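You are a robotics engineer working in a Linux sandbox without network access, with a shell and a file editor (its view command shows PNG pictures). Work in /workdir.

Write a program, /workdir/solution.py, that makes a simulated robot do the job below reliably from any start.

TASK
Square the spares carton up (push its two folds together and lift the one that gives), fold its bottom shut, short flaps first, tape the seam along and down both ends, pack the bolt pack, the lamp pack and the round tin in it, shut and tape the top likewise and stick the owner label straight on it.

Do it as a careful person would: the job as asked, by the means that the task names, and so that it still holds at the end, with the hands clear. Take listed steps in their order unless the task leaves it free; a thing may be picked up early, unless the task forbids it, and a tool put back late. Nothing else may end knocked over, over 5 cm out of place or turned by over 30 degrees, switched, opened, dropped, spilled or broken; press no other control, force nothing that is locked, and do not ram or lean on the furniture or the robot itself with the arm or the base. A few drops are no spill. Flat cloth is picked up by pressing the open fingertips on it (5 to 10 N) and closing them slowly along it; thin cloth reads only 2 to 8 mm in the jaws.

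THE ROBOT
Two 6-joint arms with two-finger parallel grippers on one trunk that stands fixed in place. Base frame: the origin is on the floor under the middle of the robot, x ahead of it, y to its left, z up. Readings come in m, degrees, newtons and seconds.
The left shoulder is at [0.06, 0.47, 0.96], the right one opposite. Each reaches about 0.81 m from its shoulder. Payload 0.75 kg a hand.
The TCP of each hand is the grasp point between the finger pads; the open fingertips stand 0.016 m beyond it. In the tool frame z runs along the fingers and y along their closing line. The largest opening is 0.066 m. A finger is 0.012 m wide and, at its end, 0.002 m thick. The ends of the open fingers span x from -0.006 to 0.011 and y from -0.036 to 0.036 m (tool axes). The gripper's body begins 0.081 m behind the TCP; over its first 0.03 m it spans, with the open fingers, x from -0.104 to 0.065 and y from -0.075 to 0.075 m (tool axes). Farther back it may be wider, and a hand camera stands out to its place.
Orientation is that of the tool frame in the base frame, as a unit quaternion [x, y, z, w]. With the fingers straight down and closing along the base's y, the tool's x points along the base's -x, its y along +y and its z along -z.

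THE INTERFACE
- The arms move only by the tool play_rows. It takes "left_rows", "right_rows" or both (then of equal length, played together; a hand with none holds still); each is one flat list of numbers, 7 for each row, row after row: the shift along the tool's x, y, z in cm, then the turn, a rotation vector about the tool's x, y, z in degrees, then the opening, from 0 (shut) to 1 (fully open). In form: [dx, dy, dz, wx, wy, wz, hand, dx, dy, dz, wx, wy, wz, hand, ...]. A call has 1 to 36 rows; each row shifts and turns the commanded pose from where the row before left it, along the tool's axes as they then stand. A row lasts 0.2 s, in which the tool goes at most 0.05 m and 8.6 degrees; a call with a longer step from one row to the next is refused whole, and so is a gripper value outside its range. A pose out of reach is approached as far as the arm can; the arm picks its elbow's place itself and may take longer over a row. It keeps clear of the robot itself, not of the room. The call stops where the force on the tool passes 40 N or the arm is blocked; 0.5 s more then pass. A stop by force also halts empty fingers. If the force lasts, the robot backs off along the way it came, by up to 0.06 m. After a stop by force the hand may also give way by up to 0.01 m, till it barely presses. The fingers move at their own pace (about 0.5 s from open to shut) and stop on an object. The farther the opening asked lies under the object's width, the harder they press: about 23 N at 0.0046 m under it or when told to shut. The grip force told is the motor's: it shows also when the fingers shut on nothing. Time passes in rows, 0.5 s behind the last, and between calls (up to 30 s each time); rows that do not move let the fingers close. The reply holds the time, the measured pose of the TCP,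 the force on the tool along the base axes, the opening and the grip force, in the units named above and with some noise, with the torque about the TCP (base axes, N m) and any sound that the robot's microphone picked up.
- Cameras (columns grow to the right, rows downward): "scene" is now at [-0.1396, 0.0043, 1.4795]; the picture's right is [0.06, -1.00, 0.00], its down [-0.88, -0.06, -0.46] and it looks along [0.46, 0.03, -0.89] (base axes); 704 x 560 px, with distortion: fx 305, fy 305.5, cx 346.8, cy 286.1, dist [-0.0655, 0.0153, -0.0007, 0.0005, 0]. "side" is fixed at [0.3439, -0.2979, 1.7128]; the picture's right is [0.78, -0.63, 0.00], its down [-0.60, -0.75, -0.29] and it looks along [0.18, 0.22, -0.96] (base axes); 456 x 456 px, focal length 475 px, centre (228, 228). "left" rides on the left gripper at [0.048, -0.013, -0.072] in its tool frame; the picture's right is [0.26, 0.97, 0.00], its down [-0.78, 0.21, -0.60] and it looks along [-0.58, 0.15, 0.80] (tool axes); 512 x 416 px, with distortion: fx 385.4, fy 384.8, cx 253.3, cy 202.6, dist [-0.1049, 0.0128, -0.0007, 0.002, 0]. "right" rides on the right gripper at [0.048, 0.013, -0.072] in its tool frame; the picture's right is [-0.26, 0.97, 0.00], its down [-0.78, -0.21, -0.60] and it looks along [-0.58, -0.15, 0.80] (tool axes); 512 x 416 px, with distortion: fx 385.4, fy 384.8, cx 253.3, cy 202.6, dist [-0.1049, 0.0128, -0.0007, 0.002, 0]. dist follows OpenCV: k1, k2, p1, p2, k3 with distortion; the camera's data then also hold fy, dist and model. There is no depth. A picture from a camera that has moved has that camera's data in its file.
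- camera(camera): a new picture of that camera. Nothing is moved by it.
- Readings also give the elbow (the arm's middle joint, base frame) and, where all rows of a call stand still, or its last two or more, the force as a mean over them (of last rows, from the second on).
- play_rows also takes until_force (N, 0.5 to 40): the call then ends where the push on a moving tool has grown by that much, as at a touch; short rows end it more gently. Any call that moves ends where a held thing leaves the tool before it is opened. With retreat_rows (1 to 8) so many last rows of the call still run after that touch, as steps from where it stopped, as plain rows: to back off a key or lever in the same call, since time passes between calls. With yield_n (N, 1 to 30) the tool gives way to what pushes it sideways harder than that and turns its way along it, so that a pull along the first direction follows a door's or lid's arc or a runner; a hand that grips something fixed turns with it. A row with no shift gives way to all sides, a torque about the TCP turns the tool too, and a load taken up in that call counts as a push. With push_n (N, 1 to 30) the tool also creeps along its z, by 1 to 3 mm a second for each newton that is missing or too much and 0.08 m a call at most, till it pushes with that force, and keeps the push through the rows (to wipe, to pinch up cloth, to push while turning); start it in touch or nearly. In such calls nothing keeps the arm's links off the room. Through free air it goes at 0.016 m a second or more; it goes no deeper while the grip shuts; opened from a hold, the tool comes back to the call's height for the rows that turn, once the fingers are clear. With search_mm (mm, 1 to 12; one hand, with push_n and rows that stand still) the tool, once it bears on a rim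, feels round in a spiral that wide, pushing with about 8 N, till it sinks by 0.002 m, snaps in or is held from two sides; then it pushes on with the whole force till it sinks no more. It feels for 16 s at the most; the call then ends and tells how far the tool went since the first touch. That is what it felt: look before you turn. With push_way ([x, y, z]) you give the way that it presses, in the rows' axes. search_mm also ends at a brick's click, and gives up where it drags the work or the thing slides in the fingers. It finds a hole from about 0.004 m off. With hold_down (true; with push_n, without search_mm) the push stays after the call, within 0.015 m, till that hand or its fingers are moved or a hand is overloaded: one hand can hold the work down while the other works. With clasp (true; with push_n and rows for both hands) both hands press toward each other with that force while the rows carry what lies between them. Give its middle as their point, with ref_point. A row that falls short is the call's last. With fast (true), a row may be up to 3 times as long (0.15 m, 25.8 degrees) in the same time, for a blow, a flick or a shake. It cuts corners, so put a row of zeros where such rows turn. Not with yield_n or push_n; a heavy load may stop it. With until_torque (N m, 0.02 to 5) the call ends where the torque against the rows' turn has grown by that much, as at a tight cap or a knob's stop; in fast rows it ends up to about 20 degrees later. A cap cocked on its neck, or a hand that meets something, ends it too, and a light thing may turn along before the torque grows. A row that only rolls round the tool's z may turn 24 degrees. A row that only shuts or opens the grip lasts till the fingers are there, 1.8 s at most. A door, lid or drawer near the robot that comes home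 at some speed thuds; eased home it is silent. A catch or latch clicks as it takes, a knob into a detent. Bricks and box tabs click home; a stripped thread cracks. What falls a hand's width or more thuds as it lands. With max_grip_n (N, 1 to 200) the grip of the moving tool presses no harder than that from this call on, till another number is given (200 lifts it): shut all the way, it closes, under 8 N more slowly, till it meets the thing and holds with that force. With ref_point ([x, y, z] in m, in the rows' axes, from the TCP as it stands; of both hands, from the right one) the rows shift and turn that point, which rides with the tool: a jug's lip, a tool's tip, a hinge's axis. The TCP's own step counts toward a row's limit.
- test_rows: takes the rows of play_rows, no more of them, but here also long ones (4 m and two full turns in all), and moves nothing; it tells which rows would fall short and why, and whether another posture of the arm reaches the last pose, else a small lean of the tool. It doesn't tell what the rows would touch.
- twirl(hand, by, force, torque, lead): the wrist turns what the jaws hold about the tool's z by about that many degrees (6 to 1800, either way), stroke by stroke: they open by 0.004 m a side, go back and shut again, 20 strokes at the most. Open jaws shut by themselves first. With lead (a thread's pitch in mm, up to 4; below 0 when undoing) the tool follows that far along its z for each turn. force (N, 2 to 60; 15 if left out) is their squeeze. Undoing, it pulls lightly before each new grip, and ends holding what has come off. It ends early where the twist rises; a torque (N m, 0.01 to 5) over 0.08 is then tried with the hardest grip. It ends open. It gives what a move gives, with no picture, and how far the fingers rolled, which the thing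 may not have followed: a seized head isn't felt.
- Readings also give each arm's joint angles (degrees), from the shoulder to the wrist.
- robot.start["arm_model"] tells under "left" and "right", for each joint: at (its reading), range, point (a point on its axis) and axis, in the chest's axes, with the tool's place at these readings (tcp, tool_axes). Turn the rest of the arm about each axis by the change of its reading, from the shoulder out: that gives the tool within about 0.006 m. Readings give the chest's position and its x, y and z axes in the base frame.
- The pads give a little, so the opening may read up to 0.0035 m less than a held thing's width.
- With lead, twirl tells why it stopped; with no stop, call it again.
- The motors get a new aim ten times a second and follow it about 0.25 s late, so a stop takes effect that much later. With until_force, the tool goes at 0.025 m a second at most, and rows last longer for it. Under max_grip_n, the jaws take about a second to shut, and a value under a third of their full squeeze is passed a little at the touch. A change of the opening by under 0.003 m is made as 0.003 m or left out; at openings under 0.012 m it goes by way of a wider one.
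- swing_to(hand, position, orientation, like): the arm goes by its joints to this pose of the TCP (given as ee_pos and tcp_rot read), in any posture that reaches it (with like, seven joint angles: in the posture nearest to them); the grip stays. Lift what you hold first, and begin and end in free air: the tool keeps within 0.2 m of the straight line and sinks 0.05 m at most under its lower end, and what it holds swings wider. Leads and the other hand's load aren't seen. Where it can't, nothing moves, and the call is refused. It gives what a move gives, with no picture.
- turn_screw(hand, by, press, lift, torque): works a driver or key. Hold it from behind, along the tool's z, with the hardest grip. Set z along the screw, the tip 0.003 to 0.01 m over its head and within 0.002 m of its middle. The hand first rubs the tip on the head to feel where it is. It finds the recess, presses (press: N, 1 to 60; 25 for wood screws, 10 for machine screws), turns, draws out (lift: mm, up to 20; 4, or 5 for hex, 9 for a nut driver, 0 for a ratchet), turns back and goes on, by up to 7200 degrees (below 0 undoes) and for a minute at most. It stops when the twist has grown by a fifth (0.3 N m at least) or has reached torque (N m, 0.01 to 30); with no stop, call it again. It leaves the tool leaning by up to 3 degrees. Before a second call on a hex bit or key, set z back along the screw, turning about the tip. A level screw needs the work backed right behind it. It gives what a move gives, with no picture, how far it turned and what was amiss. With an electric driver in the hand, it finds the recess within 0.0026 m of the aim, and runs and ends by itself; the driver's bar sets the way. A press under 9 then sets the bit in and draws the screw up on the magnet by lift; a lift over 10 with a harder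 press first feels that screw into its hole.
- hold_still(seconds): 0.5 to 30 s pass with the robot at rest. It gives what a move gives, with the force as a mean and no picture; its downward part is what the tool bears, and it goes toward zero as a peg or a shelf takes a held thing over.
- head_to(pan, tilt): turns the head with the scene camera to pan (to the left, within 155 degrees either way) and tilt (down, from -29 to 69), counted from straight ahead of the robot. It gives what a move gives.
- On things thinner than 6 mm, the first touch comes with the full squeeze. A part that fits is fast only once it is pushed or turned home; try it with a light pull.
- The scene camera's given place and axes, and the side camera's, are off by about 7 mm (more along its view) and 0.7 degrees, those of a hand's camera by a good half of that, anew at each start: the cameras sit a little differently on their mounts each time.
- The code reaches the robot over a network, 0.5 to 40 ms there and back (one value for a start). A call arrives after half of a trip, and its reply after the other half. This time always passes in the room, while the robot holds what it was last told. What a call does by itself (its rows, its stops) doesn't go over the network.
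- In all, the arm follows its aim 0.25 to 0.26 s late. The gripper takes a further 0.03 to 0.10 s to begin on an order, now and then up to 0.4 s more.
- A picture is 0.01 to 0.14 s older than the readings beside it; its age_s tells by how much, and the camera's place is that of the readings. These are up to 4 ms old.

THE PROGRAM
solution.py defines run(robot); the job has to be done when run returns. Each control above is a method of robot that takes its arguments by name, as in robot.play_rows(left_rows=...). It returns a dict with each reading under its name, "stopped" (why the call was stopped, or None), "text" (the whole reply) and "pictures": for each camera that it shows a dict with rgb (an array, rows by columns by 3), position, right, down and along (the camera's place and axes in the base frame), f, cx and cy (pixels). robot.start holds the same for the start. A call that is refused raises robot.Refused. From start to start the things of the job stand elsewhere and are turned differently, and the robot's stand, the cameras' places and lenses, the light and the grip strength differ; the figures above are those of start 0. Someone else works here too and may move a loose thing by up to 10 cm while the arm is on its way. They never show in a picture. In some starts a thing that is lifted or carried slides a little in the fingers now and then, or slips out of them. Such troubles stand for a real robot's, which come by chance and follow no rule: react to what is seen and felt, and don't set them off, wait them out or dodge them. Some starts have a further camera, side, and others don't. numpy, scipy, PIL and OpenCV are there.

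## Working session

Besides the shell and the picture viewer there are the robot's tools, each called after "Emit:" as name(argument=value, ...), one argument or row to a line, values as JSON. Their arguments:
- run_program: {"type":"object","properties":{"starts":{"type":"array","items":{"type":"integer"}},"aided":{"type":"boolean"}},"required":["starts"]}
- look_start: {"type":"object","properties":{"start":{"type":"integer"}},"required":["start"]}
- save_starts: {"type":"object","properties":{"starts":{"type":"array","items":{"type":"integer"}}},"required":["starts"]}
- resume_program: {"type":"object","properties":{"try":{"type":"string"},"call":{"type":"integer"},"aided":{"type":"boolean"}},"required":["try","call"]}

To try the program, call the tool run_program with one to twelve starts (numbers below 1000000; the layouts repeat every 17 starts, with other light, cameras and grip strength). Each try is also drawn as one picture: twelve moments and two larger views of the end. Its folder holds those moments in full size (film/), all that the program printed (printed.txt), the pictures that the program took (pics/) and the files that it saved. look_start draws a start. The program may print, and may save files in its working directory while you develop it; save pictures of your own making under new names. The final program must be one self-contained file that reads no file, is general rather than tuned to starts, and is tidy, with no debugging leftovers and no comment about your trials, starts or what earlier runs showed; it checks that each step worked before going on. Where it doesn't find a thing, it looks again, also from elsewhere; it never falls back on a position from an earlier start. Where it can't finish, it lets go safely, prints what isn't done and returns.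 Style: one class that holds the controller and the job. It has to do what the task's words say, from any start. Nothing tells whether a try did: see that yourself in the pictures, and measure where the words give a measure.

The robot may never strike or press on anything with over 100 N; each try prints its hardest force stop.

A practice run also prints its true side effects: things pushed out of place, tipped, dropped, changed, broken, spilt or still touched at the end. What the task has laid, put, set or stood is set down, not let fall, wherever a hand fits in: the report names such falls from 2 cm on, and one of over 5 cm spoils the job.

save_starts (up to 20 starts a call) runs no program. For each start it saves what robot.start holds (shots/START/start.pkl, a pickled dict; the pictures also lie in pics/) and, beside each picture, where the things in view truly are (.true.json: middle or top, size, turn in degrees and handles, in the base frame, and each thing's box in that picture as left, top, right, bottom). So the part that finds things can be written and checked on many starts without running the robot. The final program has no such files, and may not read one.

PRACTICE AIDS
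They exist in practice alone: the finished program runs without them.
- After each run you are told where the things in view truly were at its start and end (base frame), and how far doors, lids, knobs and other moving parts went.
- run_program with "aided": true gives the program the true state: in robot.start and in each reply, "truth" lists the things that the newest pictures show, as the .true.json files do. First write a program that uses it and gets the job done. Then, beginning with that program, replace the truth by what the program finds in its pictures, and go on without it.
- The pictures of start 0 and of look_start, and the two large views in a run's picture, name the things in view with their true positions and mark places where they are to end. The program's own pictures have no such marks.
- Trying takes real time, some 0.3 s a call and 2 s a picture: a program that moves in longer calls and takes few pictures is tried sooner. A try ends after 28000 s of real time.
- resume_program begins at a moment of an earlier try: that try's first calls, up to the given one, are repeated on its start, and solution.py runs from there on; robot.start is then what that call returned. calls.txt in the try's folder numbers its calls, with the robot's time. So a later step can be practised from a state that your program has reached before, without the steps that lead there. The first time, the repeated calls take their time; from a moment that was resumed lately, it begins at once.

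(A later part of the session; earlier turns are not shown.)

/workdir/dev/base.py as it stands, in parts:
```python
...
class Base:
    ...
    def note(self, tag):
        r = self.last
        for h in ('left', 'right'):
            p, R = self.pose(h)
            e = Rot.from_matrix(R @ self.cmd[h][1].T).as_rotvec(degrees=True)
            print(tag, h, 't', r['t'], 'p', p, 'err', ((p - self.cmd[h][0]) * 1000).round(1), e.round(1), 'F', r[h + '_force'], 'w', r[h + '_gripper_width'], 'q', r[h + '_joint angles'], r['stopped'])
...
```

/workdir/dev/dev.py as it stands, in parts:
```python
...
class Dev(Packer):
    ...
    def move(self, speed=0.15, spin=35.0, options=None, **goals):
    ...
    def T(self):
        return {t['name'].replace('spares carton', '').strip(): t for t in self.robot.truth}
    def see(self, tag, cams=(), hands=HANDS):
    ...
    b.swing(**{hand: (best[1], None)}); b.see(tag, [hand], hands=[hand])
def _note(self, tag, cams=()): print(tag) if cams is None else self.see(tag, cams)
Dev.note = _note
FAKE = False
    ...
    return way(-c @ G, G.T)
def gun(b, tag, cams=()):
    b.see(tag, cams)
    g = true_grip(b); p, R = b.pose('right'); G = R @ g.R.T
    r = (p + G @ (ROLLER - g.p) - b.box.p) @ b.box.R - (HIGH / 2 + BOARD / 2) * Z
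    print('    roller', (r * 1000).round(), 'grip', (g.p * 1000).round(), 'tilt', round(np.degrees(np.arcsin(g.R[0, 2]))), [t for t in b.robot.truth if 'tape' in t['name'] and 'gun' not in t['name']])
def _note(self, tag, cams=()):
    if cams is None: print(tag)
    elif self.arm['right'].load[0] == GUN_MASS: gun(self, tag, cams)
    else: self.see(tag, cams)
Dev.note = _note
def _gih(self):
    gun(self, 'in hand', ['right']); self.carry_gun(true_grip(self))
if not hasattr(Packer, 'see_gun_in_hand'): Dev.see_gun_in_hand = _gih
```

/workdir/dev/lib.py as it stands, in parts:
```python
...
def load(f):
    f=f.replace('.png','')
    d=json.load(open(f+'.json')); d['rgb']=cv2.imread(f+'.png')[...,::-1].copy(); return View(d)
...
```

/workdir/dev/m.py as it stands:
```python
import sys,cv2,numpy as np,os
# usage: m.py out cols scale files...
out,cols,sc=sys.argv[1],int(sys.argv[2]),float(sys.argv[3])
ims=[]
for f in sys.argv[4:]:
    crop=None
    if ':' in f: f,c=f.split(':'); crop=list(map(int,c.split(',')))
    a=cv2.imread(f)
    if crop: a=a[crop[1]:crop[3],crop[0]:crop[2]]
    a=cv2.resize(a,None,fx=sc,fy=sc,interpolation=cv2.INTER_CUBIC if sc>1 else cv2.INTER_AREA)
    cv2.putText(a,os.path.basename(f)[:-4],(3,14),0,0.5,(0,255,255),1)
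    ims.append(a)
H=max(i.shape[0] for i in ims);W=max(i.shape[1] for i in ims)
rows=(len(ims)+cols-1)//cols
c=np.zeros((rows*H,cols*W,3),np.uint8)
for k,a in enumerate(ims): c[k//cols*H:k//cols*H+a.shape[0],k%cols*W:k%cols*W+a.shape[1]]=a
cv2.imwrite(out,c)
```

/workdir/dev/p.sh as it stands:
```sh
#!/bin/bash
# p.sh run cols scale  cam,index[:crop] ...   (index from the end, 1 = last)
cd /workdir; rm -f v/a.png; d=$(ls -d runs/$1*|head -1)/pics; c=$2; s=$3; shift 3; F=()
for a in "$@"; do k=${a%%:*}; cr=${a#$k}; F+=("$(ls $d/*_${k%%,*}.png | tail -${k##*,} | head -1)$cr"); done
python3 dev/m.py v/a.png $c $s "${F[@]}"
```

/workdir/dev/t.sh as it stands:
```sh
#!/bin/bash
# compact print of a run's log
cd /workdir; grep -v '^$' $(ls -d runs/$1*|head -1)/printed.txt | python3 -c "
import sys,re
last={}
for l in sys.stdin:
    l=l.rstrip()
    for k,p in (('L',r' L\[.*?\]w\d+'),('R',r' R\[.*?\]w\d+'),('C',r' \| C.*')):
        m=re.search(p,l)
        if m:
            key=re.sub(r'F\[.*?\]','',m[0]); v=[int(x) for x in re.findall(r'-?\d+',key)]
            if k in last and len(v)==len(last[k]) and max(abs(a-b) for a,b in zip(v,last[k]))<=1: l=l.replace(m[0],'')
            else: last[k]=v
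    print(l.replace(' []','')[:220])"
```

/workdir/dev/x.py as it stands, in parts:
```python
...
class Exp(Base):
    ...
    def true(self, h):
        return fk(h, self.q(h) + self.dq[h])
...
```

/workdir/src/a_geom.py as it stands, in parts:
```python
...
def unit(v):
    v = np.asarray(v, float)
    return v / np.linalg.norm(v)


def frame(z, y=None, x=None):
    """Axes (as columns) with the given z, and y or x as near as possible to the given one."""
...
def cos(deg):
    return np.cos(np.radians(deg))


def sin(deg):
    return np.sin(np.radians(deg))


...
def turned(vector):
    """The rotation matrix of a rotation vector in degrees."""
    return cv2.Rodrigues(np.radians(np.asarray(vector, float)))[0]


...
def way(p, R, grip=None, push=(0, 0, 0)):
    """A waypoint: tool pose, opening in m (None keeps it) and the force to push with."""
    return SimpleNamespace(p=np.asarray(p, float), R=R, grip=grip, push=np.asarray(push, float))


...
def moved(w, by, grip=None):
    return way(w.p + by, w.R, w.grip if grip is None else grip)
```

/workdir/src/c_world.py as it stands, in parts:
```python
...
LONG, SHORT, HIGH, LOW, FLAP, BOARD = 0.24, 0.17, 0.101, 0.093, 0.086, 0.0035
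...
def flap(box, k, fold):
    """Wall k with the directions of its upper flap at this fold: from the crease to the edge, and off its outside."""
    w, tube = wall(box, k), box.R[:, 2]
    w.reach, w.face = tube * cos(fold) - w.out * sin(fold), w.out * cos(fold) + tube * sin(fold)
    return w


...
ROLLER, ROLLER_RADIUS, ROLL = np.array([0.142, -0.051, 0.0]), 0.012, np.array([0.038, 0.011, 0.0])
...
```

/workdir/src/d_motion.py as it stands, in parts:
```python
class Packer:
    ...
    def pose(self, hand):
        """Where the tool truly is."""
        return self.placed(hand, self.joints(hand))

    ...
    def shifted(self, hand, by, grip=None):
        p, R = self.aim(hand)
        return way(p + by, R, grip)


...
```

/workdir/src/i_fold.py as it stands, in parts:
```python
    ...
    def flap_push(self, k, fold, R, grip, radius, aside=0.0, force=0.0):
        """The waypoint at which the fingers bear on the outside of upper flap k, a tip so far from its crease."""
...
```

```bash
cd /workdir && bash dev/t.sh 042 | cut -c1-200; echo; bash dev/t.sh 040 | cut -c1-200 | tail -30; ls runs/045_start1/pics; bash dev/p.sh 045 2 1.5 left,2 left,1 right,1 scene,3:150,80,560,400
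```

```text
#126 pressed L[411 -36 927]e[2 0 1]F[-1 3 27]w55 R[545 -98 1027]e[5 -8 2]F[15 3 -5]w22 | C[451 -51 856] h156 r-0 t0 s90 bb90 fb90 ft6 lb97 rb90
    roller [-142.    5.  -57.] grip [-34. -16.  -1.] tilt 26
#127 up R[508 -72 1084]e[-10 9 19]F[10 5 -6]w22
    roller [-123.  -11.    8.] grip [-33. -15.  -1.] tilt 26
#130 over R[573 -109 1146]e[-1 -2 17]F[-12 -5 -8]w22
    roller [-139.   -5.   58.] grip [-34. -14.   0.] tilt 26
#133 turned R[627 -132 1097]e[-1 -1 0]F[-18 -5 -8]w22
    roller [-123.   -1.   23.] grip [-35. -14.   1.] tilt 26
   #134 heard: rip
#136 on R[619 -122 1078]e[-4 6 -4]F[-9 -3 4]w22
    roller [-98.  -4.   8.] grip [-36. -12.   0.] tilt 25
   #137 heard: rip, rip
#139 mid R[525 -77 1074]e[-14 13 -7]F[10 5 4]w22
    roller [12. -2.  6.] grip [-37. -12.  -0.] tilt 25
   #140 heard: rip
#140 aside L[467 21 940]e[-4 -10 36]F[-11 7 38]w47 R[521 -75 1073]e[-17 16 -8]F[8 4 4]w22 | C[453 -47 856] h155 r0 t0 s90 bb90 fb90 lb97 rb90
    roller [16. -0.  6.] grip [-36. -12.  -1.] tilt 25
   #141 stopped in row 1 (left hand): the force on the tool passed its limit at 40 N
#143 end R[521 -74 1074]e[0 0 0]F[2 1 1]w22 | C[453 -47 857] h155 r-0 t0 s90 bb90 fb90 ft4 lb97
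    roller [16. -1.  6.] grip [-36. -13.  -1.] tilt 25
   from right [ 28.  24.  77.  66.  47. 118.]
    [ 0.3904 -0.0225  1.0909] [ 47.   7.  98.  59.  23. 120.]
    [ 0.353  -0.0054  1.0972] [ 55.   4. 100.  31.  13. 140.]
    [0.3169 0.0112 1.0947] [  64.    3.  103.  -37.   11. -160.]
  File "solution.py", line 1344, in main
    go('corner', arc[:3]); go('corner', arc[3:])
    ~~^^^^^^^^^^^^^^^^^^^
  File "solution.py", line 1328, in go
    b.move(right=ways, speed=speed); gun(b, tag, cams)
    ~~~~~~^^^^^^^^^^^^^^^^^^^^^^^^^
  File "solution.py", line 1245, in move
    return Packer.move(self, speed, spin, options, **goals)
           ~~~~~~~~~~~^^^^^^^^^^^^^^^^^^^^^^^^^^^^^^^^^^^^^
  File "solution.py", line 548, in move
    raise RuntimeError('a pose is out of reach of the ' + ' or '.join(goals) + ' arm')
RuntimeError: a pose is out of reach of the right arm

#109 sync | C[451 -50 856] h155 r-0 t0 s90 bb90 fb90 ft6 lb97 rb90
chose right room 0.0150 cost -0.0018
#117 taken L[411 -36 927]e[2 1 1]F[-1 4 26]w55 R[456 -394 950]e[3 0 2]F[12 1 -5]w22
    roller [-260.  268.  -94.] grip [-37. -22. -10.] tilt 23
#119 above R[584 -103 1139]e[-3 2 6]F[2 0 -9]w22
    roller [-155.  -31.   52.] grip [-34. -14.   0.] tilt 25
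#124 beside R[584 -110 1029]e[0 1 1]F[2 2 -2]w22
    roller [-156.   -1.  -59.] grip [-34. -15.   1.] tilt 25
#125 pressed R[565 -103 1029]e[-1 -1 1]F[17 1 -4]w22
    roller [-131.   -0.  -59.] grip [-34. -16.   0.] tilt 26
   #126 heard: rip
#126 up R[546 -93 1061]e[-6 3 -6]F[9 -1 -9]w23
    roller [-125.   -1.  -25.] grip [-34. -17.   0.] tilt 26
   #127 heard: rip
#127 on R[501 -87 1067]e[23 -24 -28]F[18 2 -6]w24
    roller [-109.   14.  -12.] grip [-33. -22.  -1.] tilt 29
#131 pic
#132 on R[451 -52 1084]e[1 -2 -12]F[9 4 0]w25
    roller [-48.  10.   6.] grip [-32. -23.  -1.] tilt 24
#135 pic
148_right.json
148_right.png
152_right.json
152_right.png
161_left.json
161_left.png
163_left.json
163_left.png
169_scene.json
169_scene.png
171_scene.json
171_scene.png
180_scene.json
180_scene.png
181_side.json
181_side.png
```

View /workdir/v/a.png

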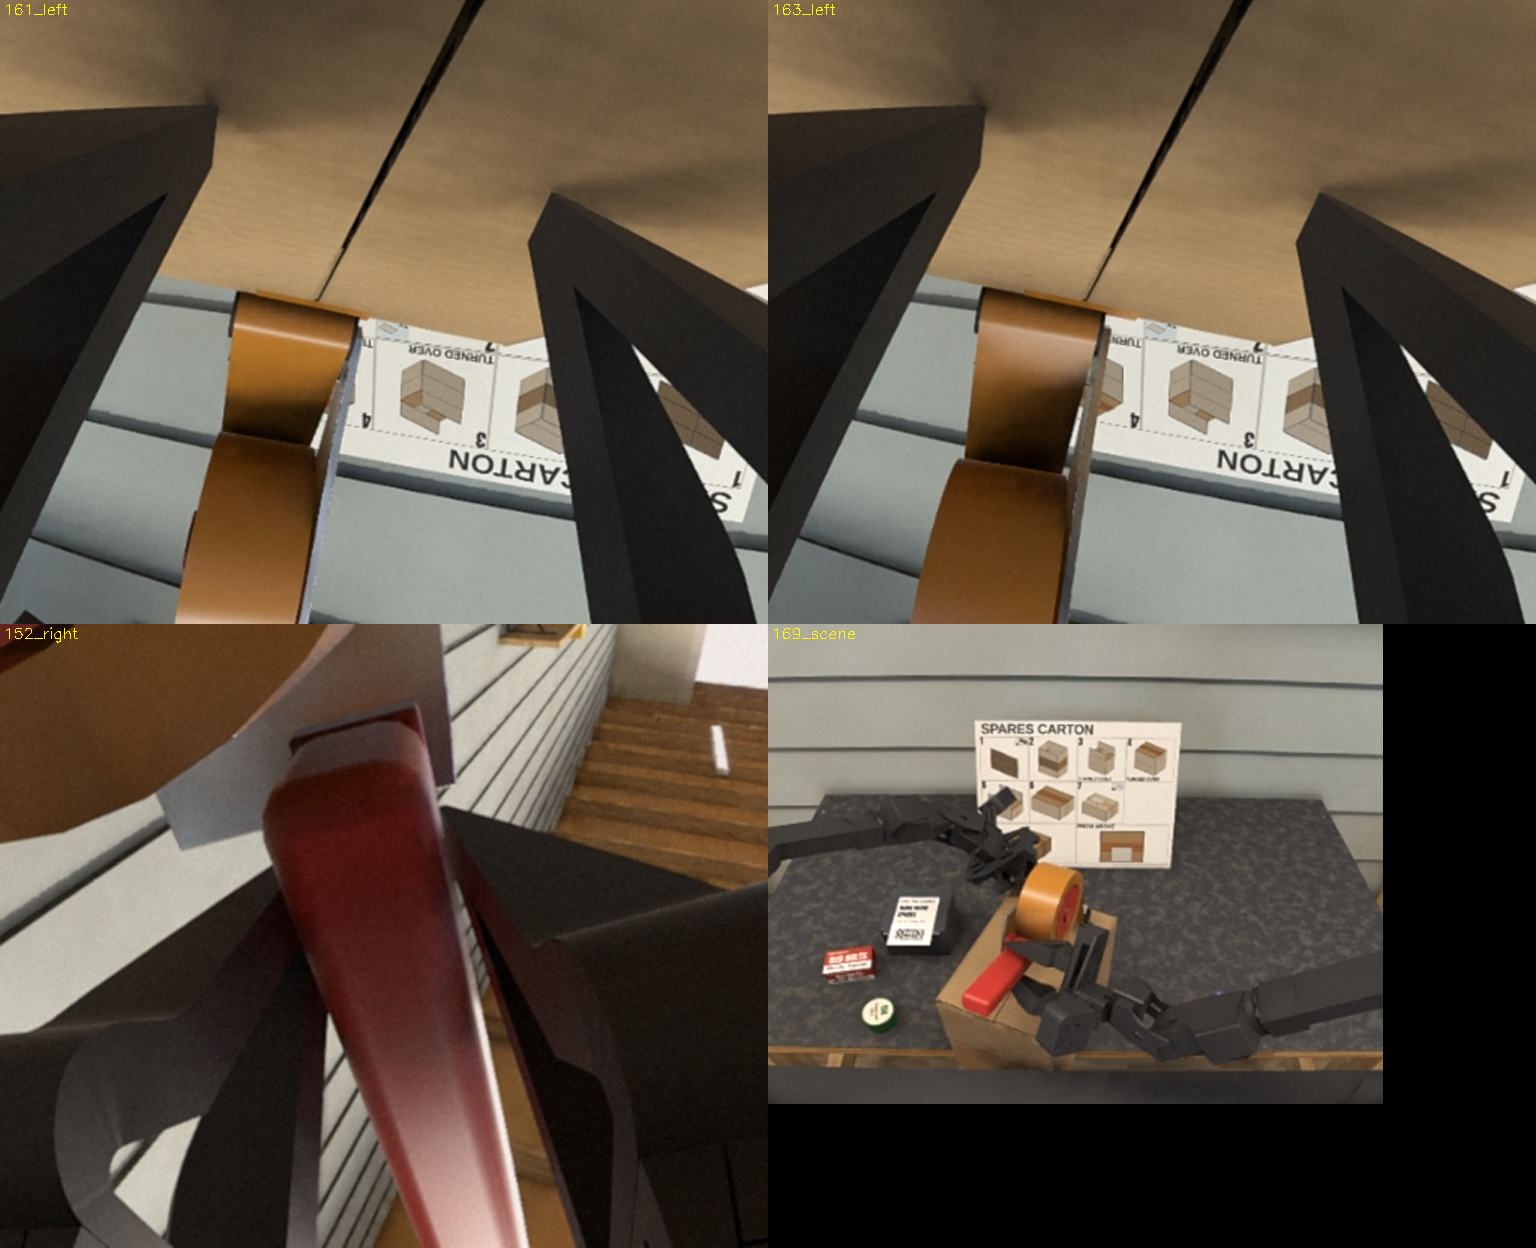

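```bash
cd /workdir && python3 - <<'E'
import json,glob,numpy as np
for f in glob.glob('shots/1/pics/*scene.true.json'):
    for t in json.load(open(f))['things']:
        if 'gun' in t['name']:
            print(t); a=np.radians(t['yaw']); R=np.array([[np.cos(a),-np.sin(a),0],[np.sin(a),np.cos(a),0],[0,0,1]])
            print((np.array(t['handles'][0])-t['centre'])@R)
E
cat dev/fake.py; ls runs/042_start1/ runs/042_start1/film; cat src/b_camera.py src/e_see.py
```

```text
import sys, os, pickle, glob
os.makedirs('/tmp/fake', exist_ok=True); os.chdir('/tmp/fake')
exec(compile(open('/workdir/solution.py').read(), 'solution.py', 'exec'))
import linecache; linecache.cache['solution.py'] = (0, None, open('/workdir/solution.py').readlines(), 'solution.py')
class Fake:
    class Refused(Exception): pass
    def __init__(s):
        S = pickle.load(open(glob.glob(f'/workdir/runs/{RESUME[0]}*/states.pkl')[0], 'rb'))
        st = pickle.loads(S[max(n for n in S if n <= RESUME[1])])
        s.pics = pickle.load(open('/workdir/shots/0/start.pkl', 'rb'))['pictures']
        s.c = {h: list(st['arm'][h].command) + [st['arm'][h].grip, st['arm'][h].q] for h in HANDS}; s.t = 0
        s.start = s.reply()
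    def reply(s):
        r = dict(stopped=None, text='', pictures=s.pics, t=s.t)
        for h, c in s.c.items():
            q = ik(h, c[0], c[1], c[3])
            if q is not None: c[3] = q
            r.update({h + '_ee_pos': c[0], h + '_tcp_rot': Rotation.from_matrix(c[1]).as_quat(), h + '_gripper_width': max(c[2], 0.003), h + '_force': np.zeros(3), h + '_moment': np.zeros(3), h + '_joint angles': np.insert(c[3], 2, 0)})
        return r
    def play_rows(s, **k):
        for h, c in s.c.items():
            rows = np.reshape(k.get(h + '_rows', []), (-1, 7))
            for r in rows:
                c[:3] = c[0] + c[1] @ r[:3] / 100, c[1] @ turned(r[3:6]), r[6] * JAW
        s.t += 0.7 + 0.2 * max(len(k.get(h + '_rows', [])) for h in HANDS) / 7
        return s.reply()
    def camera(s, **k): return s.reply()
    head_to = hold_still = camera
if len(sys.argv) < 2: Dev.see = lambda self, tag, *a, **k: print(self.robot.n, tag, end=', ') or {}
LEAST = []; PALM = {}
_play = Dev.play
def _p(self, paths, **o):
    keep = {h: (self.arm[h].q, self.arm[h].grip) for h in HANDS}; m = 1
    for k in range(max(map(len, paths.values()))):
        for h, path in paths.items(): self.arm[h].q, self.arm[h].grip = path[min(k, len(path) - 1)][:2]
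        m = min(m, self.room('left', self.arm['left'].q, self.arm['left'].grip, self.other_arm('left')), self.room('right', self.arm['right'].q, self.arm['right'].grip, self.other_arm('right')))
        for h in paths:
            p, R = self.placed(h, self.arm[h].q)
            for i, part in enumerate(panels(self.box) + list(FURNITURE) + list(self.things.values()) if self.box else []):
                g = min(gap(p + PALM_SKIN @ R.T, [part]), gap(self.links(h, self.arm[h].q), [part]) - 0.04)
                if g < 0.006: PALM[self.robot.n, h[0], i] = min(PALM.get((self.robot.n, h[0], i), 99), round(float(g) * 1000))
    for h in HANDS: self.arm[h].q, self.arm[h].grip = keep[h]
    if m < 0.015: LEAST.append((self.robot.n, round(float(m), 3)))
    return _play(self, paths, **o)
Dev.play = _p
FAKE = True; QUIET = False
f = Fake(); t = time.time(); run(f); print('\nrobot time', round(f.t), 'cpu', round(time.time() - t))
print('least room between the arms', LEAST, 'palm', PALM)
runs/042_start1/:
calls.txt
film
film.png
pics
printed.txt
solution.py
states.pkl
views.pkl

runs/042_start1/film:
00_181s.png
01_181s.png
02_194s.png
03_194s.png
04_204s.png
05_204s.png
06_217s.png
07_217s.png
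08_221s.png
09_221s.png
10_221s.png
11_221s.png
# ------------------------------------------------------------------- cameras

def mounted(hand, error=np.zeros(6)):
    """Place and axes of a hand's camera in the tool frame."""
    s = SIDE[hand]
    axes = frame([-0.5772, -0.1531 * s, 0.8021], y=[-0.7752, -0.2062 * s, -0.5972])
    return np.array([0.0485, 0.0128 * s, -0.0725]) + error[:3], turned(error[3:]) @ axes


def looking(hand, eye, target, up):
    """The tool pose whose camera looks from the eye at the target, the picture's bottom toward `up`."""
    c, C = mounted(hand)
    R = frame(np.subtract(target, eye), y=up) @ C.T
    return way(eye - R @ c, R)


def view_of(picture):
    u, _, vt = np.linalg.svd(np.column_stack([picture['right'], picture['down'], picture['along']]))
    K = np.array([[picture['f'], 0, picture['cx']], [0, picture.get('fy', picture['f']), picture['cy']], [0, 0, 1.0]])
    return SimpleNamespace(rgb=np.ascontiguousarray(picture['rgb']), p=np.array(picture['position'], float), R=u @ vt,
                           K=K, dist=np.array(picture.get('dist', np.zeros(5)), float),
                           free=np.ones(picture['rgb'].shape[:2], np.uint8))


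def project(view, points):
    c = (np.asarray(points, float) - view.p) @ view.R
    depth = np.maximum(c[..., 2], 1e-3)
    x, y = c[..., 0] / depth, c[..., 1] / depth
    k1, k2, p1, p2, k3 = view.dist
    r2 = np.minimum(x * x + y * y, 2.5)
    k = 1 + r2 * (k1 + r2 * (k2 + r2 * k3))
    xs, ys = np.clip(x, -2, 2), np.clip(y, -2, 2)
    u = x * k + 2 * p1 * xs * ys + p2 * (r2 + 2 * xs * xs)
    v = y * k + p1 * (r2 + 2 * ys * ys) + 2 * p2 * xs * ys
    return np.stack([u * view.K[0, 0] + view.K[0, 2], v * view.K[1, 1] + view.K[1, 2]], -1)


def rays(view, pixels):
    flat = cv2.undistortPointsIter(np.asarray(pixels, float).reshape(-1, 1, 2), view.K, view.dist, None, None,
                                   (3, 20, 1e-6))[:, 0]
    return np.column_stack([flat, np.ones(len(flat))]) @ view.R.T


def on_level(view, pixels, z):
    d = rays(view, pixels)
    return view.p + d * ((z - view.p[2]) / np.minimum(d[:, 2], -1e-3))[:, None]


def sample(image, pixels):
    """Bilinear samples of an image, zero outside it."""
    flat = np.clip(np.asarray(pixels, np.float32), -9, 9999).reshape(-1, 2)
    padded = np.resize(flat, (-(-len(flat) // 512), 512, 2))
    values = cv2.remap(image, padded[..., 0], padded[..., 1], cv2.INTER_LINEAR)
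    return values.reshape(-1, *image.shape[2:])[:len(flat)].reshape(*np.shape(pixels)[:-1], *image.shape[2:])


def level_grid(x0, x1, y0, y1, z, step):
    return np.stack(np.broadcast_arrays(np.arange(x1, x0, -step)[:, None], np.arange(y1, y0, -step)[None], z), -1)


def finger_points(opening):
    """The corners of both fingers in the tool frame."""
    one = np.array([[x, y, z] for z, xs, ys in ((TIP, (-0.002, 0.009), (0, 0.002)),
                                               (-0.036, (-0.023, 0.026), (0.003, 0.025)),
                                               (-0.055, (-0.028, 0.030), (0.004, 0.027)),
                                               (-0.078, (-0.021, 0.021), (0.006, 0.027)))
                    for x in xs for y in ys]) + [0, opening / 2, 0]
    return one, one * [1, -1, 1]


def block(xs, ys, zs):
    return np.array([[x, y, z] for x in xs for y in ys for z in zs], float)


HAND_BLOCKS = (block((-0.024, 0.024), (-0.075, 0.075), (-0.102, -0.078)),
               block((0.024, 0.066), (-0.022, 0.022), (-0.097, -0.074)),
               block((-0.106, -0.035), (-0.025, 0.025), (-0.150, -0.098)),
               block((-0.035, 0.028), (-0.035, 0.035), (-0.215, -0.100)))


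def peak(a, b, c):
    """Where the parabola through three neighbouring values tops, from the middle one."""
    return 0.5 * (a - c) / np.minimum(a - 2 * b + c, -1e-9)


def outline_mask(view, points, grow=0):
    """The picture of the convex body with these corners."""
    mask = np.zeros(view.free.shape, np.uint8)
    points = np.asarray(points)
    t = np.linspace(0, 1, 9)[:, None, None, None]
    dense = (points[:, None] * t + points[None] * (1 - t)).reshape(-1, 3)
    dense = dense[(dense - view.p) @ view.R[:, 2] > 0.004]
    if len(dense) > 2:
        hull = cv2.convexHull(np.clip(project(view, dense), -5000, 5000).round().astype(np.int32))
        cv2.fillConvexPoly(mask, hull, 1)
        if grow:
            cv2.polylines(mask, [hull], True, 1, 2 * grow)
    return mask


def grain(view, grid, fine, coarse):
    """The table's mottling as seen from above, and where the bare table shows."""
    pixels = project(view, grid)
    rgb = sample(view.rgb, pixels).astype(np.float32)
    soft = cv2.GaussianBlur(rgb, (0, 0), 2 * fine)
    top = soft.max(2)
    seen = (sample(view.free * 255, pixels) > 250) & (top - soft.min(2) < 0.3 * top + 4)
    seen &= (grid - view.p) @ -Z > 0.4 * np.linalg.norm(grid - view.p, axis=-1)
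    if seen.any():
        seen &= top < 1.9 * np.median(top[seen])
    level = np.log(rgb.mean(2) + 8)

    def blur(sigma):
        weight = seen.astype(np.float32)
        return cv2.GaussianBlur(level * weight, (0, 0), sigma) / (cv2.GaussianBlur(weight, (0, 0), sigma) + 1e-3)

    return (blur(fine) - blur(coarse)) * seen, seen.astype(np.uint8)


def table_matches(views):
    """Spots of the table seen in two views: the views' numbers and the rays in each camera's axes."""
    step = 0.0015
    grid = level_grid(0.18, 0.98, -0.7, 0.7, TABLE, step)
    sift, found = cv2.SIFT_create(1200, contrastThreshold=0.02), []
    for view in views:
        texture, seen = grain(view, grid, 0.7, 14)
        keys, codes = sift.detectAndCompute(np.clip(128 + 450 * texture, 0, 255).astype(np.uint8),
                                            cv2.erode(seen, np.ones((9, 9))))
        at = np.array([key.pt for key in keys]).reshape(-1, 2)
        spots = grid[0, 0] - step * np.column_stack([at[:, 1], at[:, 0], np.zeros(len(at))])
        found.append((spots[:, :2].astype(np.float32), (spots - view.p) @ view.R, codes))
    matcher, matches = cv2.BFMatcher(), []
    for i, (spots_i, rays_i, codes_i) in enumerate(found):
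        for j, (spots_j, rays_j, codes_j) in enumerate(found[:i]):
            if min(len(spots_i), len(spots_j)) < 20:
                continue
            near = ((np.abs(spots_i[:, None, 0] - spots_j[None, :, 0]) < 0.11)
                    & (np.abs(spots_i[:, None, 1] - spots_j[None, :, 1]) < 0.11)).astype(np.uint8)
            pairs = np.array([(m[0].queryIdx, m[0].trainIdx) for m in matcher.knnMatch(codes_i, codes_j, 2, mask=near)
                              if len(m) == 2 and m[0].distance < 0.75 * m[1].distance])
            if len(pairs) < 14:
                continue
            H, inliers = cv2.findHomography(spots_i[pairs[:, 0]], spots_j[pairs[:, 1]], cv2.RANSAC, 0.0012)
            if H is not None and inliers.sum() >= 14:
                pairs = pairs[inliers.ravel() > 0]
                matches += [(i, j, rays_i[a], rays_j[b]) for a, b in pairs[::-(-len(pairs) // 40)]]
    return [np.array(column) for column in zip(*matches)]


    # ----------------------------------------------------------- calibration

    def look(self, camera):
        """A new picture, with the camera's true place and the robot's own parts masked."""
        view = view_of(self.robot.camera(camera=camera)['pictures'][camera])
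        view.camera = camera
        if camera == 'scene':
            self.mask_arms(view)
        else:
            view.read, view.opening = self.read_joints(camera), self.width(camera)
            self.place_camera(view)
            self.mask_arms(view)
        return view

    def camera_pose(self, hand, read):
        p, R = self.placed(hand, read + self.arm[hand].offset)
        c, C = mounted(hand, self.arm[hand].mount)
        return p + R @ c, R @ C

    def place_camera(self, view):
        view.p, view.R = self.camera_pose(view.camera, view.read)

    def arm_parts(self, hand, q, opening):
        """The arm as convex bodies, the fingers first."""
        p, R, points, axes = chain(hand, q)
        p, points = p + self.arm[hand].shift, points + self.arm[hand].shift
        parts = [p + corners @ R.T for corners in (*finger_points(opening), *HAND_BLOCKS)]
        for a, b in ((points[3], points[2]), (points[2], points[1])):
            axes = frame(b - a, y=rz(SIDE[hand] * q[0]) @ Y)
            parts.append(a + block((-0.04, 0.04), (-0.04, 0.04), (-0.03, np.linalg.norm(b - a) + 0.03)) @ axes.T)
        return parts

    def mask_arms(self, view):
        if view.camera == 'scene' and self.head is not None:
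            view.p, view.R = self.head
        for hand in HANDS:
            parts = self.arm_parts(hand, self.joints(hand), self.width(hand))
            own = hand == view.camera
            for corners in parts[:2] if own else parts:
                grow = (30 if self.head is None else 9) if own else 2 if view.camera == 'scene' else 6
                view.free &= 1 - outline_mask(view, corners, grow)

    def park(self, *hands):
        self.swing(**{hand: (PARKED, None) for hand in hands})
        self.trim(*hands, gain=0.5)

    def survey(self):
        """Looks the table over with both hands, and works out where the hands and cameras truly are."""
        self.reply = self.robot.head_to(pan=0, tilt=50)
        self.park(*HANDS)
        scene, views = self.look('scene'), []
        for q in SURVEY:
            self.swing(left=(q, JAW), right=(q, JAW))
            self.trim(*HANDS, gain=0.3)
            views += [self.look(hand) for hand in HANDS]
        self.park(*HANDS)
        self.calibrate_arms(views)
        self.calibrate_head(scene, views)
        return scene, views

    def calibrate_arms(self, views):
        first, second, ray1, ray2 = table_matches(views)
        spread = np.tile([1, 0.5, 0.5, 3, 3, 3, 0.005, 0.005, 0.005, 0.3, 0.3, 0.3, 0.001, 0.001, 0.002], 2)
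        aims = {hand: self.arm[hand].q - self.arm[hand].offset for hand in HANDS}

        def misfit(x):
            for hand, values in zip(HANDS, np.split(x * spread, 2)):
                self.arm[hand].offset, self.arm[hand].mount, self.arm[hand].shift = np.split(values, [6, 12])
            p, R = (np.array(a) for a in zip(*(self.camera_pose(view.camera, view.read) for view in views)))

            def spot(k, ray):
                d = np.einsum('nij,nj->ni', R[k], ray)
                return (p[k] + d * ((TABLE - p[k, 2]) / d[:, 2])[:, None])[:, :2]

            return np.concatenate([(spot(first, ray1) - spot(second, ray2)).ravel() / 0.002, x])

        x = np.zeros(len(spread))
        for scale in (10.0, 0.5):
            x = least_squares(misfit, x, loss='soft_l1', f_scale=scale, max_nfev=12).x
        miss = 0.002 * np.median(np.abs(misfit(x)))
        if miss > 0.0015:
            raise RuntimeError('the hand cameras disagree about the table')
        for hand in HANDS:
            self.arm[hand].q = aims[hand] + self.arm[hand].offset
        for view in views:
            self.place_camera(view)
        return miss, len(first)

    def calibrate_head(self, scene, views):
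        """Fits the scene camera to the table as the hand cameras saw it."""
        step, half = 0.002, 22
        grid = level_grid(0.12, 1.05, -0.75, 0.75, TABLE, step)
        textures, seen = (np.sum(a, 0, dtype=np.float32) for a in zip(*(grain(v, grid, 1.4, 10) for v in views)))
        known = textures / np.maximum(seen, 1)
        p, R = scene.p, scene.R
        spread = np.array([0.008, 0.008, 0.008, 0.7, 0.7, 0.7])
        for reach in (22, 3):
            texture, bare = grain(scene, grid, 0.8, 10)
            spots, pixels = [], []
            edge = half + reach
            for i in range(edge, grid.shape[0] - edge, 18):
                for j in range(edge, grid.shape[1] - edge, 18):
                    patch = np.s_[i - half:i + half + 1, j - half:j + half + 1]
                    if ((seen[patch] > 0) & (bare[patch] > 0)).mean() < 0.85:
                        continue
                    score = cv2.matchTemplate(texture[i - edge:i + edge + 1, j - edge:j + edge + 1], known[patch],
                                              cv2.TM_CCOEFF_NORMED)
                    a, b = np.unravel_index(score.argmax(), score.shape)
                    if score[a, b] > 0.55 and 0 < min(a, b) and max(a, b) < 2 * reach:
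                        shift = np.array([a + peak(*score[a - 1:a + 2, b]), b + peak(*score[a, b - 1:b + 2]), reach])
                        spots.append(grid[i, j])
                        pixels.append(project(scene, grid[i, j] - step * (shift - reach)))
            if len(spots) < 20:
                raise RuntimeError('the scene camera does not show enough of the table')
            spots, pixels = np.array(spots), np.array(pixels)

            def misfit(x, keep):
                scene.p, scene.R = p + (x * spread)[:3], turned((x * spread)[3:]) @ R
                return np.concatenate([(project(scene, spots[keep]) - pixels[keep]).ravel() / 0.3, x])

            x, keep, every = np.zeros(6), np.ones(len(spots), bool), slice(None)
            for limit in (4.0, 1.5, 1.0):
                x = least_squares(misfit, x, loss='soft_l1', f_scale=0.7, args=(keep,), max_nfev=30).x
                miss = np.linalg.norm(misfit(x, every)[:-6].reshape(-1, 2), axis=1)
                keep = miss < max(limit, np.median(miss))
        self.head = (scene.p, scene.R)
        return x * spread, keep.sum(), len(keep), np.median(miss) * 0.3
```

```bash
cd /workdir && timeout 20 python3 - <<'E'
import json,glob,numpy as np
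for f in glob.glob('shots/1/pics/*.true.json'):
    for t in json.load(open(f))['things']:
        if 'gun' in t['name']:
            print(f,t); a=np.radians(t['yaw']); R=np.array([[np.cos(a),-np.sin(a),0],[np.sin(a),np.cos(a),0],[0,0,1]])
            print((np.array(t['handles'][0])-t['centre'])@R)
E
ls shots/1 shots/1/pics | head -30; python3 dev/m.py v/a.png 2 1 runs/042_start1/film/06_217s.png runs/042_start1/film/11_221s.png
```

```text
shots/1:
pics
start.pkl

shots/1/pics:
000_left.json
000_left.png
000_left.true.json
000_right.json
000_right.png
000_right.true.json
000_scene.json
000_scene.png
000_scene.true.json
000_side.json
000_side.png
000_side.true.json
```

```bash
cd /workdir && timeout 20 python3 - <<'E'
import json,glob,numpy as np
for f in sorted(glob.glob('shots/*/pics/*.true.json'))[:24]:
    for t in json.load(open(f))['things']:
        if 'gun' in t['name']:
            a=np.radians(t['yaw']); R=np.array([[np.cos(a),-np.sin(a),0],[np.sin(a),np.cos(a),0],[0,0,1]])
            print(f, t['size'], ((np.array(t['handles'][0])-t['centre'])@R).round(4), list(t))
E
```

```text
shots/11/pics/000_left.true.json [0.307, 0.125, 0.058] [-0.0943 -0.017   0.    ] ['name', 'centre', 'size', 'yaw', 'tilt', 'foot_top_z', 'handles']
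shots/11/pics/000_right.true.json [0.307, 0.125, 0.058] [-0.0943 -0.017   0.    ] ['name', 'centre', 'size', 'yaw', 'tilt', 'foot_top_z', 'handles', 'box']
shots/11/pics/000_scene.true.json [0.307, 0.125, 0.058] [-0.0943 -0.017   0.    ] ['name', 'centre', 'size', 'yaw', 'tilt', 'foot_top_z', 'handles', 'box']
shots/11/pics/000_side.true.json [0.307, 0.125, 0.058] [-0.0943 -0.017   0.    ] ['name', 'centre', 'size', 'yaw', 'tilt', 'foot_top_z', 'handles', 'box']
```

View /workdir/v/a.png

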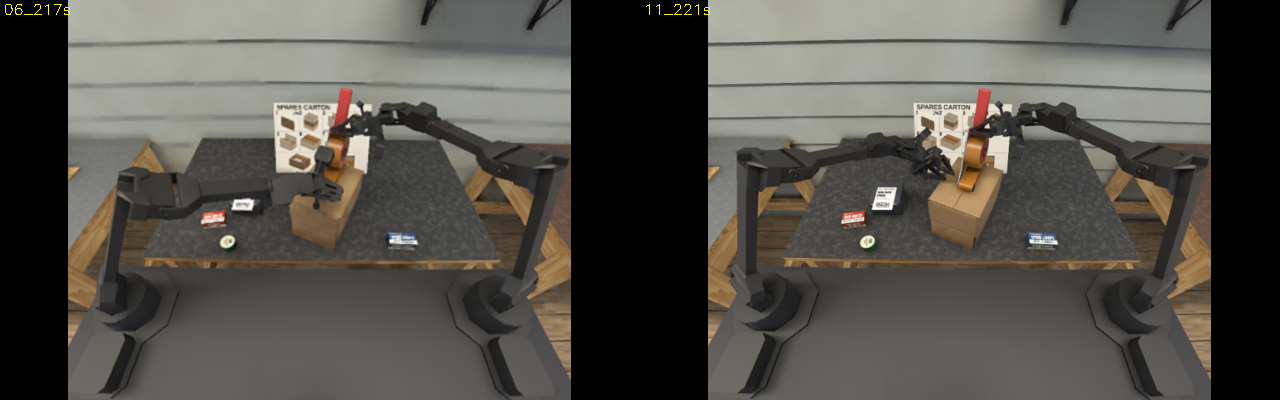

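```bash
cd /workdir && python3 - <<'E'
s=open('dev/dev.py').read()
a=s.index('def gun(b, tag'); z=s.index('def _note(self, tag, cams=()):\n    if cams is None')
s=s[:a]+'''def gun(b, tag, cams=()):
    b.see(tag, cams)
    t = b.T().get('red tape gun')
    if not t: return
    p, R = b.pose('right'); G = R @ b.gun_grip.R.T
    c, h = np.array(t['centre']), np.array(t['handles'][0])
    u, v = G @ unit([0.0943, 0.017, 0]), unit(c - h)
    w = np.degrees(np.arcsin(np.cross(u, v))); G2 = turned(w) @ G
    r = (c + G2 @ ROLLER - b.box.p) @ b.box.R - (HIGH / 2 + BOARD / 2) * Z
    print('    roller', (r * 1000).round().astype(int).tolist(), 'grip', ((p - c) @ G2 * 1000).round().astype(int).tolist(), 'pitch,twist', (w @ G)[1:].round(1).tolist(),
          'lean', round(np.degrees(np.arctan2(-G2[:, 0] @ b.box.R[:, 0], -G2[2, 0]))))
'''+s[z:]
open('dev/dev.py','w').write(s)
E
cat > dev/e26.py <<'E'
RESUME = ('045_start1', 123)
def main(b):
    at, end, r = b.roller_at, LONG / 2 + BOARD, ROLLER_RADIUS
    def go(tag, w, cams=()):
        b.move(speed=0.04, spin=20, right=w); b.note(tag, cams)
    b.note('up', ['scene'])
    go('a', at(-end - r, 0.005, 12, (3, 0)))
    go('b', at(-end - r + 0.006, r + 0.01, 4, (0, 2)), ['left'])
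    go('c', at(-end + 0.012, r + 0.008, -10, (1, 0)), ['left'])
    go('d', at(-end + 0.018, r, -12, (1, -7)), ['left'])
    for s in (-0.09, -0.07, -0.05, -0.03):
        go(f'{s}', at(s, r, -12, (1, -7)))
    b.note('x', ['left'])
QUIET = True
E
./mk dev/e26.py && timeout 200 python3 dev/fake.py
```

```text
123 up, 124 a, 125 b, 126 c, 127 d, 128 -0.09, 129 -0.07, 130 -0.05, 131 -0.03, 131 x, 
robot time 10 cpu 0
least room between the arms [] palm {}
```

Emit:
resume_program(
  try="045_start1",
  call=123,
  aided=true,
)

```text
start 1: the program ran to its end; ended at 217 s after 13 calls; force stops 0; side effects: spares carton back bottom is still touched; spares carton front bottom is still touched; spares tape gun is still touched; picture: runs/046_start1/film.png
truly, at the start (base frame, m): spares carton middle [0.445, 0.05, 0.722], turned -90.0 degrees; bolt pack middle [0.424, 0.384, 0.737], turned -80.0 degrees; spares carton inside top [0.4, 0.05, 0.808], turned -90.0 degrees; lamp pack middle [0.333, -0.32, 0.74], turned -93.0 degrees; round tin middle [0.318, 0.305, 0.735], turned -167.0 degrees; owner label middle [0.485, 0.265, 0.795], turned -90.0 degrees; spares carton back bottom flap middle [0.351, -0.12, 0.732], turned to 0.0 degrees (shut 90.0, open 0.0); label feeder middle [0.511, 0.265, 0.757], turned -90.0 degrees; spares carton left bottom flap middle [0.355, 0.085, 0.729], turned to 0.0 degrees (shut 90.0, open 0.0); spares carton left wall middle [0.445, 0.085, 0.729], turned to 2.0 degrees (shut 90.0, open 0.0); spares carton front bottom flap middle [0.351, 0.05, 0.722], turned to 0.0 degrees (shut 90.0, open 0.0); spares carton back wall middle [0.445, -0.12, 0.732], turned to 178.0 degrees (shut 90.0, open 0.0); spares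 carton left top flap middle [0.535, 0.085, 0.729], turned to 0.0 degrees (shut 90.0, open 0.0); spares carton front top flap middle [0.539, 0.05, 0.722], turned to 0.0 degrees (shut 90.0, open 0.0); spares carton back top flap middle [0.539, -0.12, 0.732], turned to 0.0 degrees (shut 90.0, open 0.0)
truly, at the end (base frame, m): spares carton middle [0.415, -0.13, 0.856], turned -25.0 degrees; bolt pack middle [0.424, 0.384, 0.737], turned -80.0 degrees; spares carton inside top [0.45, -0.051, 0.901], turned -25.0 degrees; lamp pack middle [0.333, -0.32, 0.74], turned -93.0 degrees; round tin middle [0.318, 0.305, 0.735], turned -167.0 degrees; owner label middle [0.485, 0.265, 0.795], turned -90.0 degrees; spares carton left bottom flap middle [0.379, -0.018, 0.898], turned to 96.8 degrees (shut 90.0, open 0.0); spares carton front bottom flap middle [0.432, -0.091, 0.907], turned to 90.3 degrees (shut 90.0, open 0.0); spares carton back bottom flap middle [0.469, -0.011, 0.907], turned to 90.3 degrees (shut 90.0, open 0.0); red tape gun middle [0.549, -0.096, 1.046], turned 155.0 degrees; spares carton left wall middle [0.34, 0.0, 0.856], turned to 89.8 degrees (shut 90.0, open 0.0); spares carton back wall middle [0.487, 0.028, 0.856], turned to 90.2 degrees (shut 90.0, open 0.0); spares carton right bottom flap middle [0.522, -0.084, 0.903], turned to 90.1 degrees (shut 90.0, open 0.0); spares carton right wall middle [0.562, -0.101, 0.856], turned to 89.8 degrees (shut 90.0, open 0.0); spares carton left top flap middle [0.339, 0.0, 0.766], turned to -1.3 degrees (shut 90.0, open 0.0); spares carton front top flap middle [0.417, -0.125, 0.762], turned to 6.4 degrees (shut 90.0, open 0.0)
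truly, parts that move: spares carton back bottom flap turns from 90 (shut) to 0 (open) degrees: 0 at the start, 0 to 90.3 on the way, 90.3 at the end; spares carton left bottom flap turns from 90 (shut) to 0 (open) degrees: 0 at the start, 0 to 96.8 on the way, 96.8 at the end; spares carton left wall turns from 90 (shut) to 0 (open) degrees: 2 at the start, 2 to 89.9 on the way, 89.8 at the end; spares carton front bottom flap turns from 90 (shut) to 0 (open) degrees: 0 at the start, 0 to 90.3 on the way, 90.3 at the end; spares carton back wall turns from 90 (shut) to 0 (open) degrees: 178 at the start, 90.1 to 178 on the way, 90.2 at the end; spares carton left top flap turns from 90 (shut) to 0 (open) degrees: 0 at the start, -1.3 to 0 on the way, -1.3 at the end; spares carton front top flap turns from 90 (shut) to 0 (open) degrees: 0 at the start, 0 to 6.4 on the way, 6.4 at the end; spares carton back top flap turns from 90 (shut) to 0 (open) degrees: 0 at the start, 0 to 0 on the way, 0 at the end
```

```bash
cd /workdir && bash dev/t.sh 046 && bash dev/p.sh 046 2 2 left,4:100,130,400,416 left,3:100,130,400,416 left,2:100,130,400,416 left,1:100,130,400,416
```

```text
#124 up L[411 -36 927]e[2 0 1]F[-1 3 26]w55 R[558 -104 1085]e[0 -1 -5]F[12 1 -8]w22 | C[451 -51 856] h155 r-0 t0 s90 bb90 fb90 ft6 lb97 rb90
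    roller [-137, -1, -17] grip [-49, -14, 4] pitch,twist [0.9, 2.1] lean 16
#125 a R[564 -101 1108]e[-5 8 1]F[-10 -4 -5]w22
    roller [-128, -9, 5] grip [-49, -14, 4] pitch,twist [0.7, 1.8] lean 12
#127 b R[589 -119 1129]e[0 -2 6]F[-10 -4 -6]w22
    roller [-134, -4, 27] grip [-50, -14, 4] pitch,twist [1.0, 0.9] lean 5
#129 c R[610 -125 1107]e[-4 4 -2]F[-13 -5 -6]w22
    roller [-107, -3, 16] grip [-49, -14, 5] pitch,twist [0.4, 1.1] lean -10
   #130 heard: rip
#131 d R[615 -129 1096]e[1 0 -3]F[1 1 9]w22
    roller [-99, -1, 11] grip [-49, -14, 4] pitch,twist [-0.1, -1.2] lean -14
#132 -0.09 R[600 -122 1097]e[0 1 -2]F[11 3 6]w22
    roller [-84, -1, 12] grip [-49, -14, 4] pitch,twist [0.3, -1.3] lean -14
   #133 heard: rip
#133 -0.07 R[582 -115 1098]e[0 -1 -1]F[11 2 5]w22
    roller [-67, 1, 10] grip [-50, -14, 4] pitch,twist [-0.0, -0.7] lean -13
   #134 heard: rip
#134 -0.05 R[563 -107 1098]e[0 -1 -1]F[10 2 5]w22
    roller [-46, -1, 11] grip [-50, -14, 3] pitch,twist [0.5, -0.9] lean -13
   #135 heard: rip
#135 -0.03 R[546 -98 1098]e[0 -1 -1]F[8 3 4]w22
    roller [-25, 1, 11] grip [-50, -14, 4] pitch,twist [-0.2, -1.2] lean -13
#136 x
    roller [-25, 1, 11] grip [-50, -14, 4] pitch,twist [-0.2, -1.2] lean -13
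```

View /workdir/v/a.png

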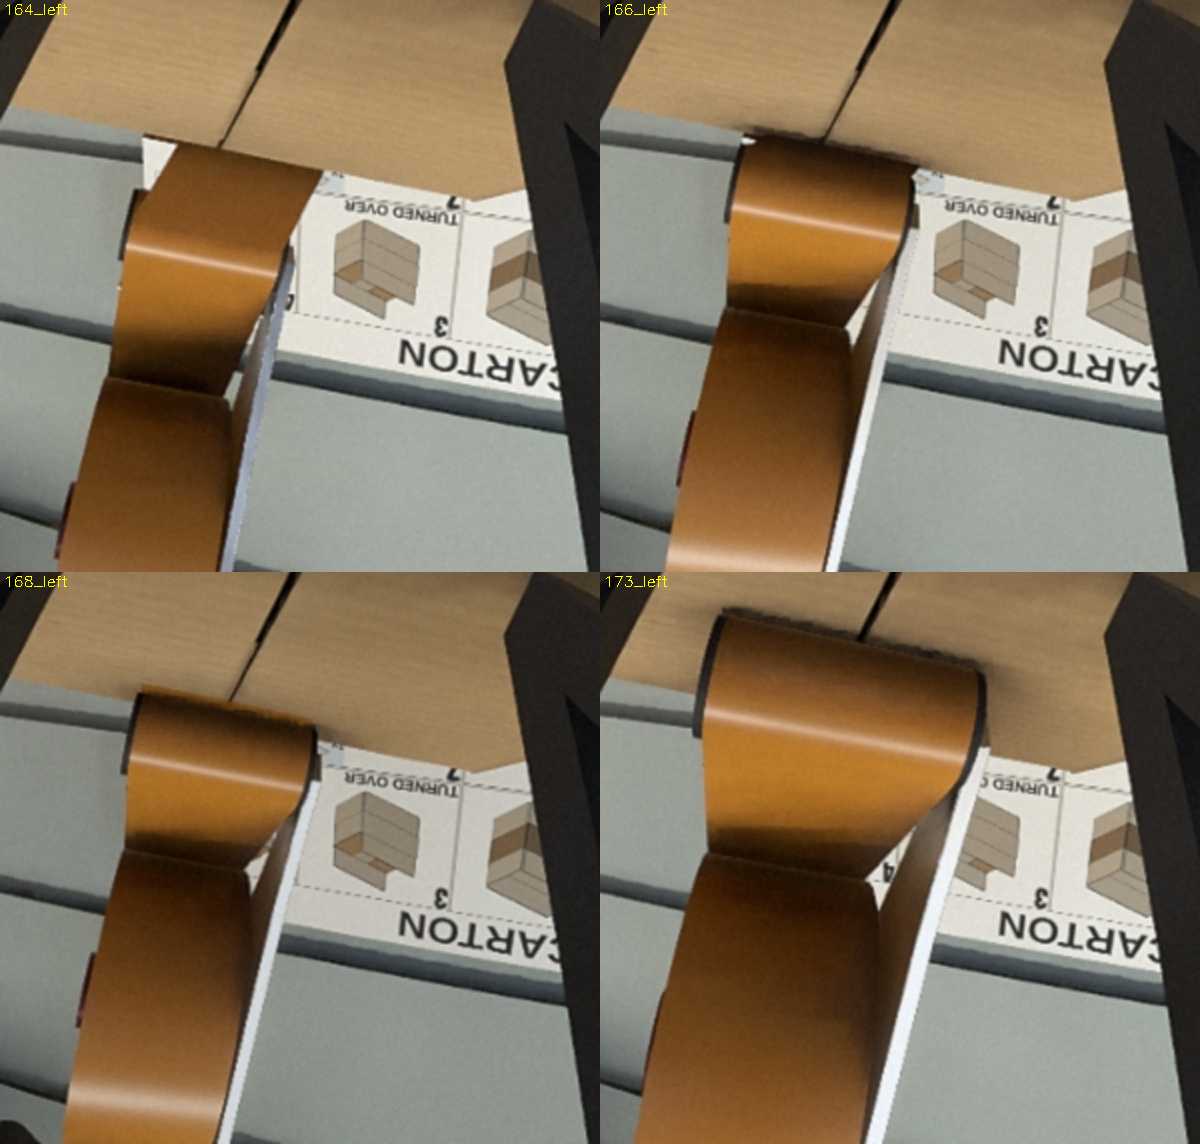

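```bash
cd /workdir && cat > dev/e27.py <<'E'
RESUME = ('046_start1', 136)
def main(b):
    self = b
    at, end, r = b.roller_at, LONG / 2 + BOARD, ROLLER_RADIUS
    def go(tag, w, cams=()):
        b.move(speed=0.04, spin=20, right=w); b.note(tag, cams)
    w = flap(self.box, 3, -42)
    rest = self.flap_push(3, 90, frame(w.along * sin(-20) - w.reach * cos(-20), y=w.face), 0.0, 0.03, 0.02)
    self.move(speed=0.08, left=[self.shifted('left', 0.015 * Z), moved(rest, 0.015 * Z), rest,
                                way(rest.p, rest.R, push=-12 * Z)])
    self.note('aside', ['scene'])
    go('60', at(0.05, r, -4, (1, -7)))
    go('end', at(end - 0.012, r, 6, (1, -7)), ['left'])
    go('over', [at(end - 0.002, r, 15, (0, -4)), at(end + r, r, 32)])
    go('round', [at(end + r + 0.004, -0.004, 49), at(end + r, -0.012, 49, (-3, -1))], ['scene'])
    go('down', at(end + r, -0.04, 49, (-4, -1)))
    go('down', at(end + r, -0.062, 49, (-4, -1)), ['scene'])
    go('c1', at(end + r + 0.004, -0.075, 47))
    go('c2', at(end + r + 0.010, -0.088, 45))
    go('c3', at(end + r + 0.016, -0.1, 44), ['scene'])
    go('c4', at(end + r + 0.05, -0.1, 36), ['scene'])
    go('c5', at(end + r + 0.05, 0.04, 20), ['scene'])
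QUIET = True
E
./mk dev/e27.py && timeout 200 python3 dev/fake.py
```

```text
137 aside, 138 60, 139 end, 140 over, 141 round, 142 down, 143 down, 144 c1, 145 c2, 146 c3, 147 c4, 148 c5, 
robot time 28 cpu 1
least room between the arms [(137, 0.003), (138, 0.003)] palm {}
```

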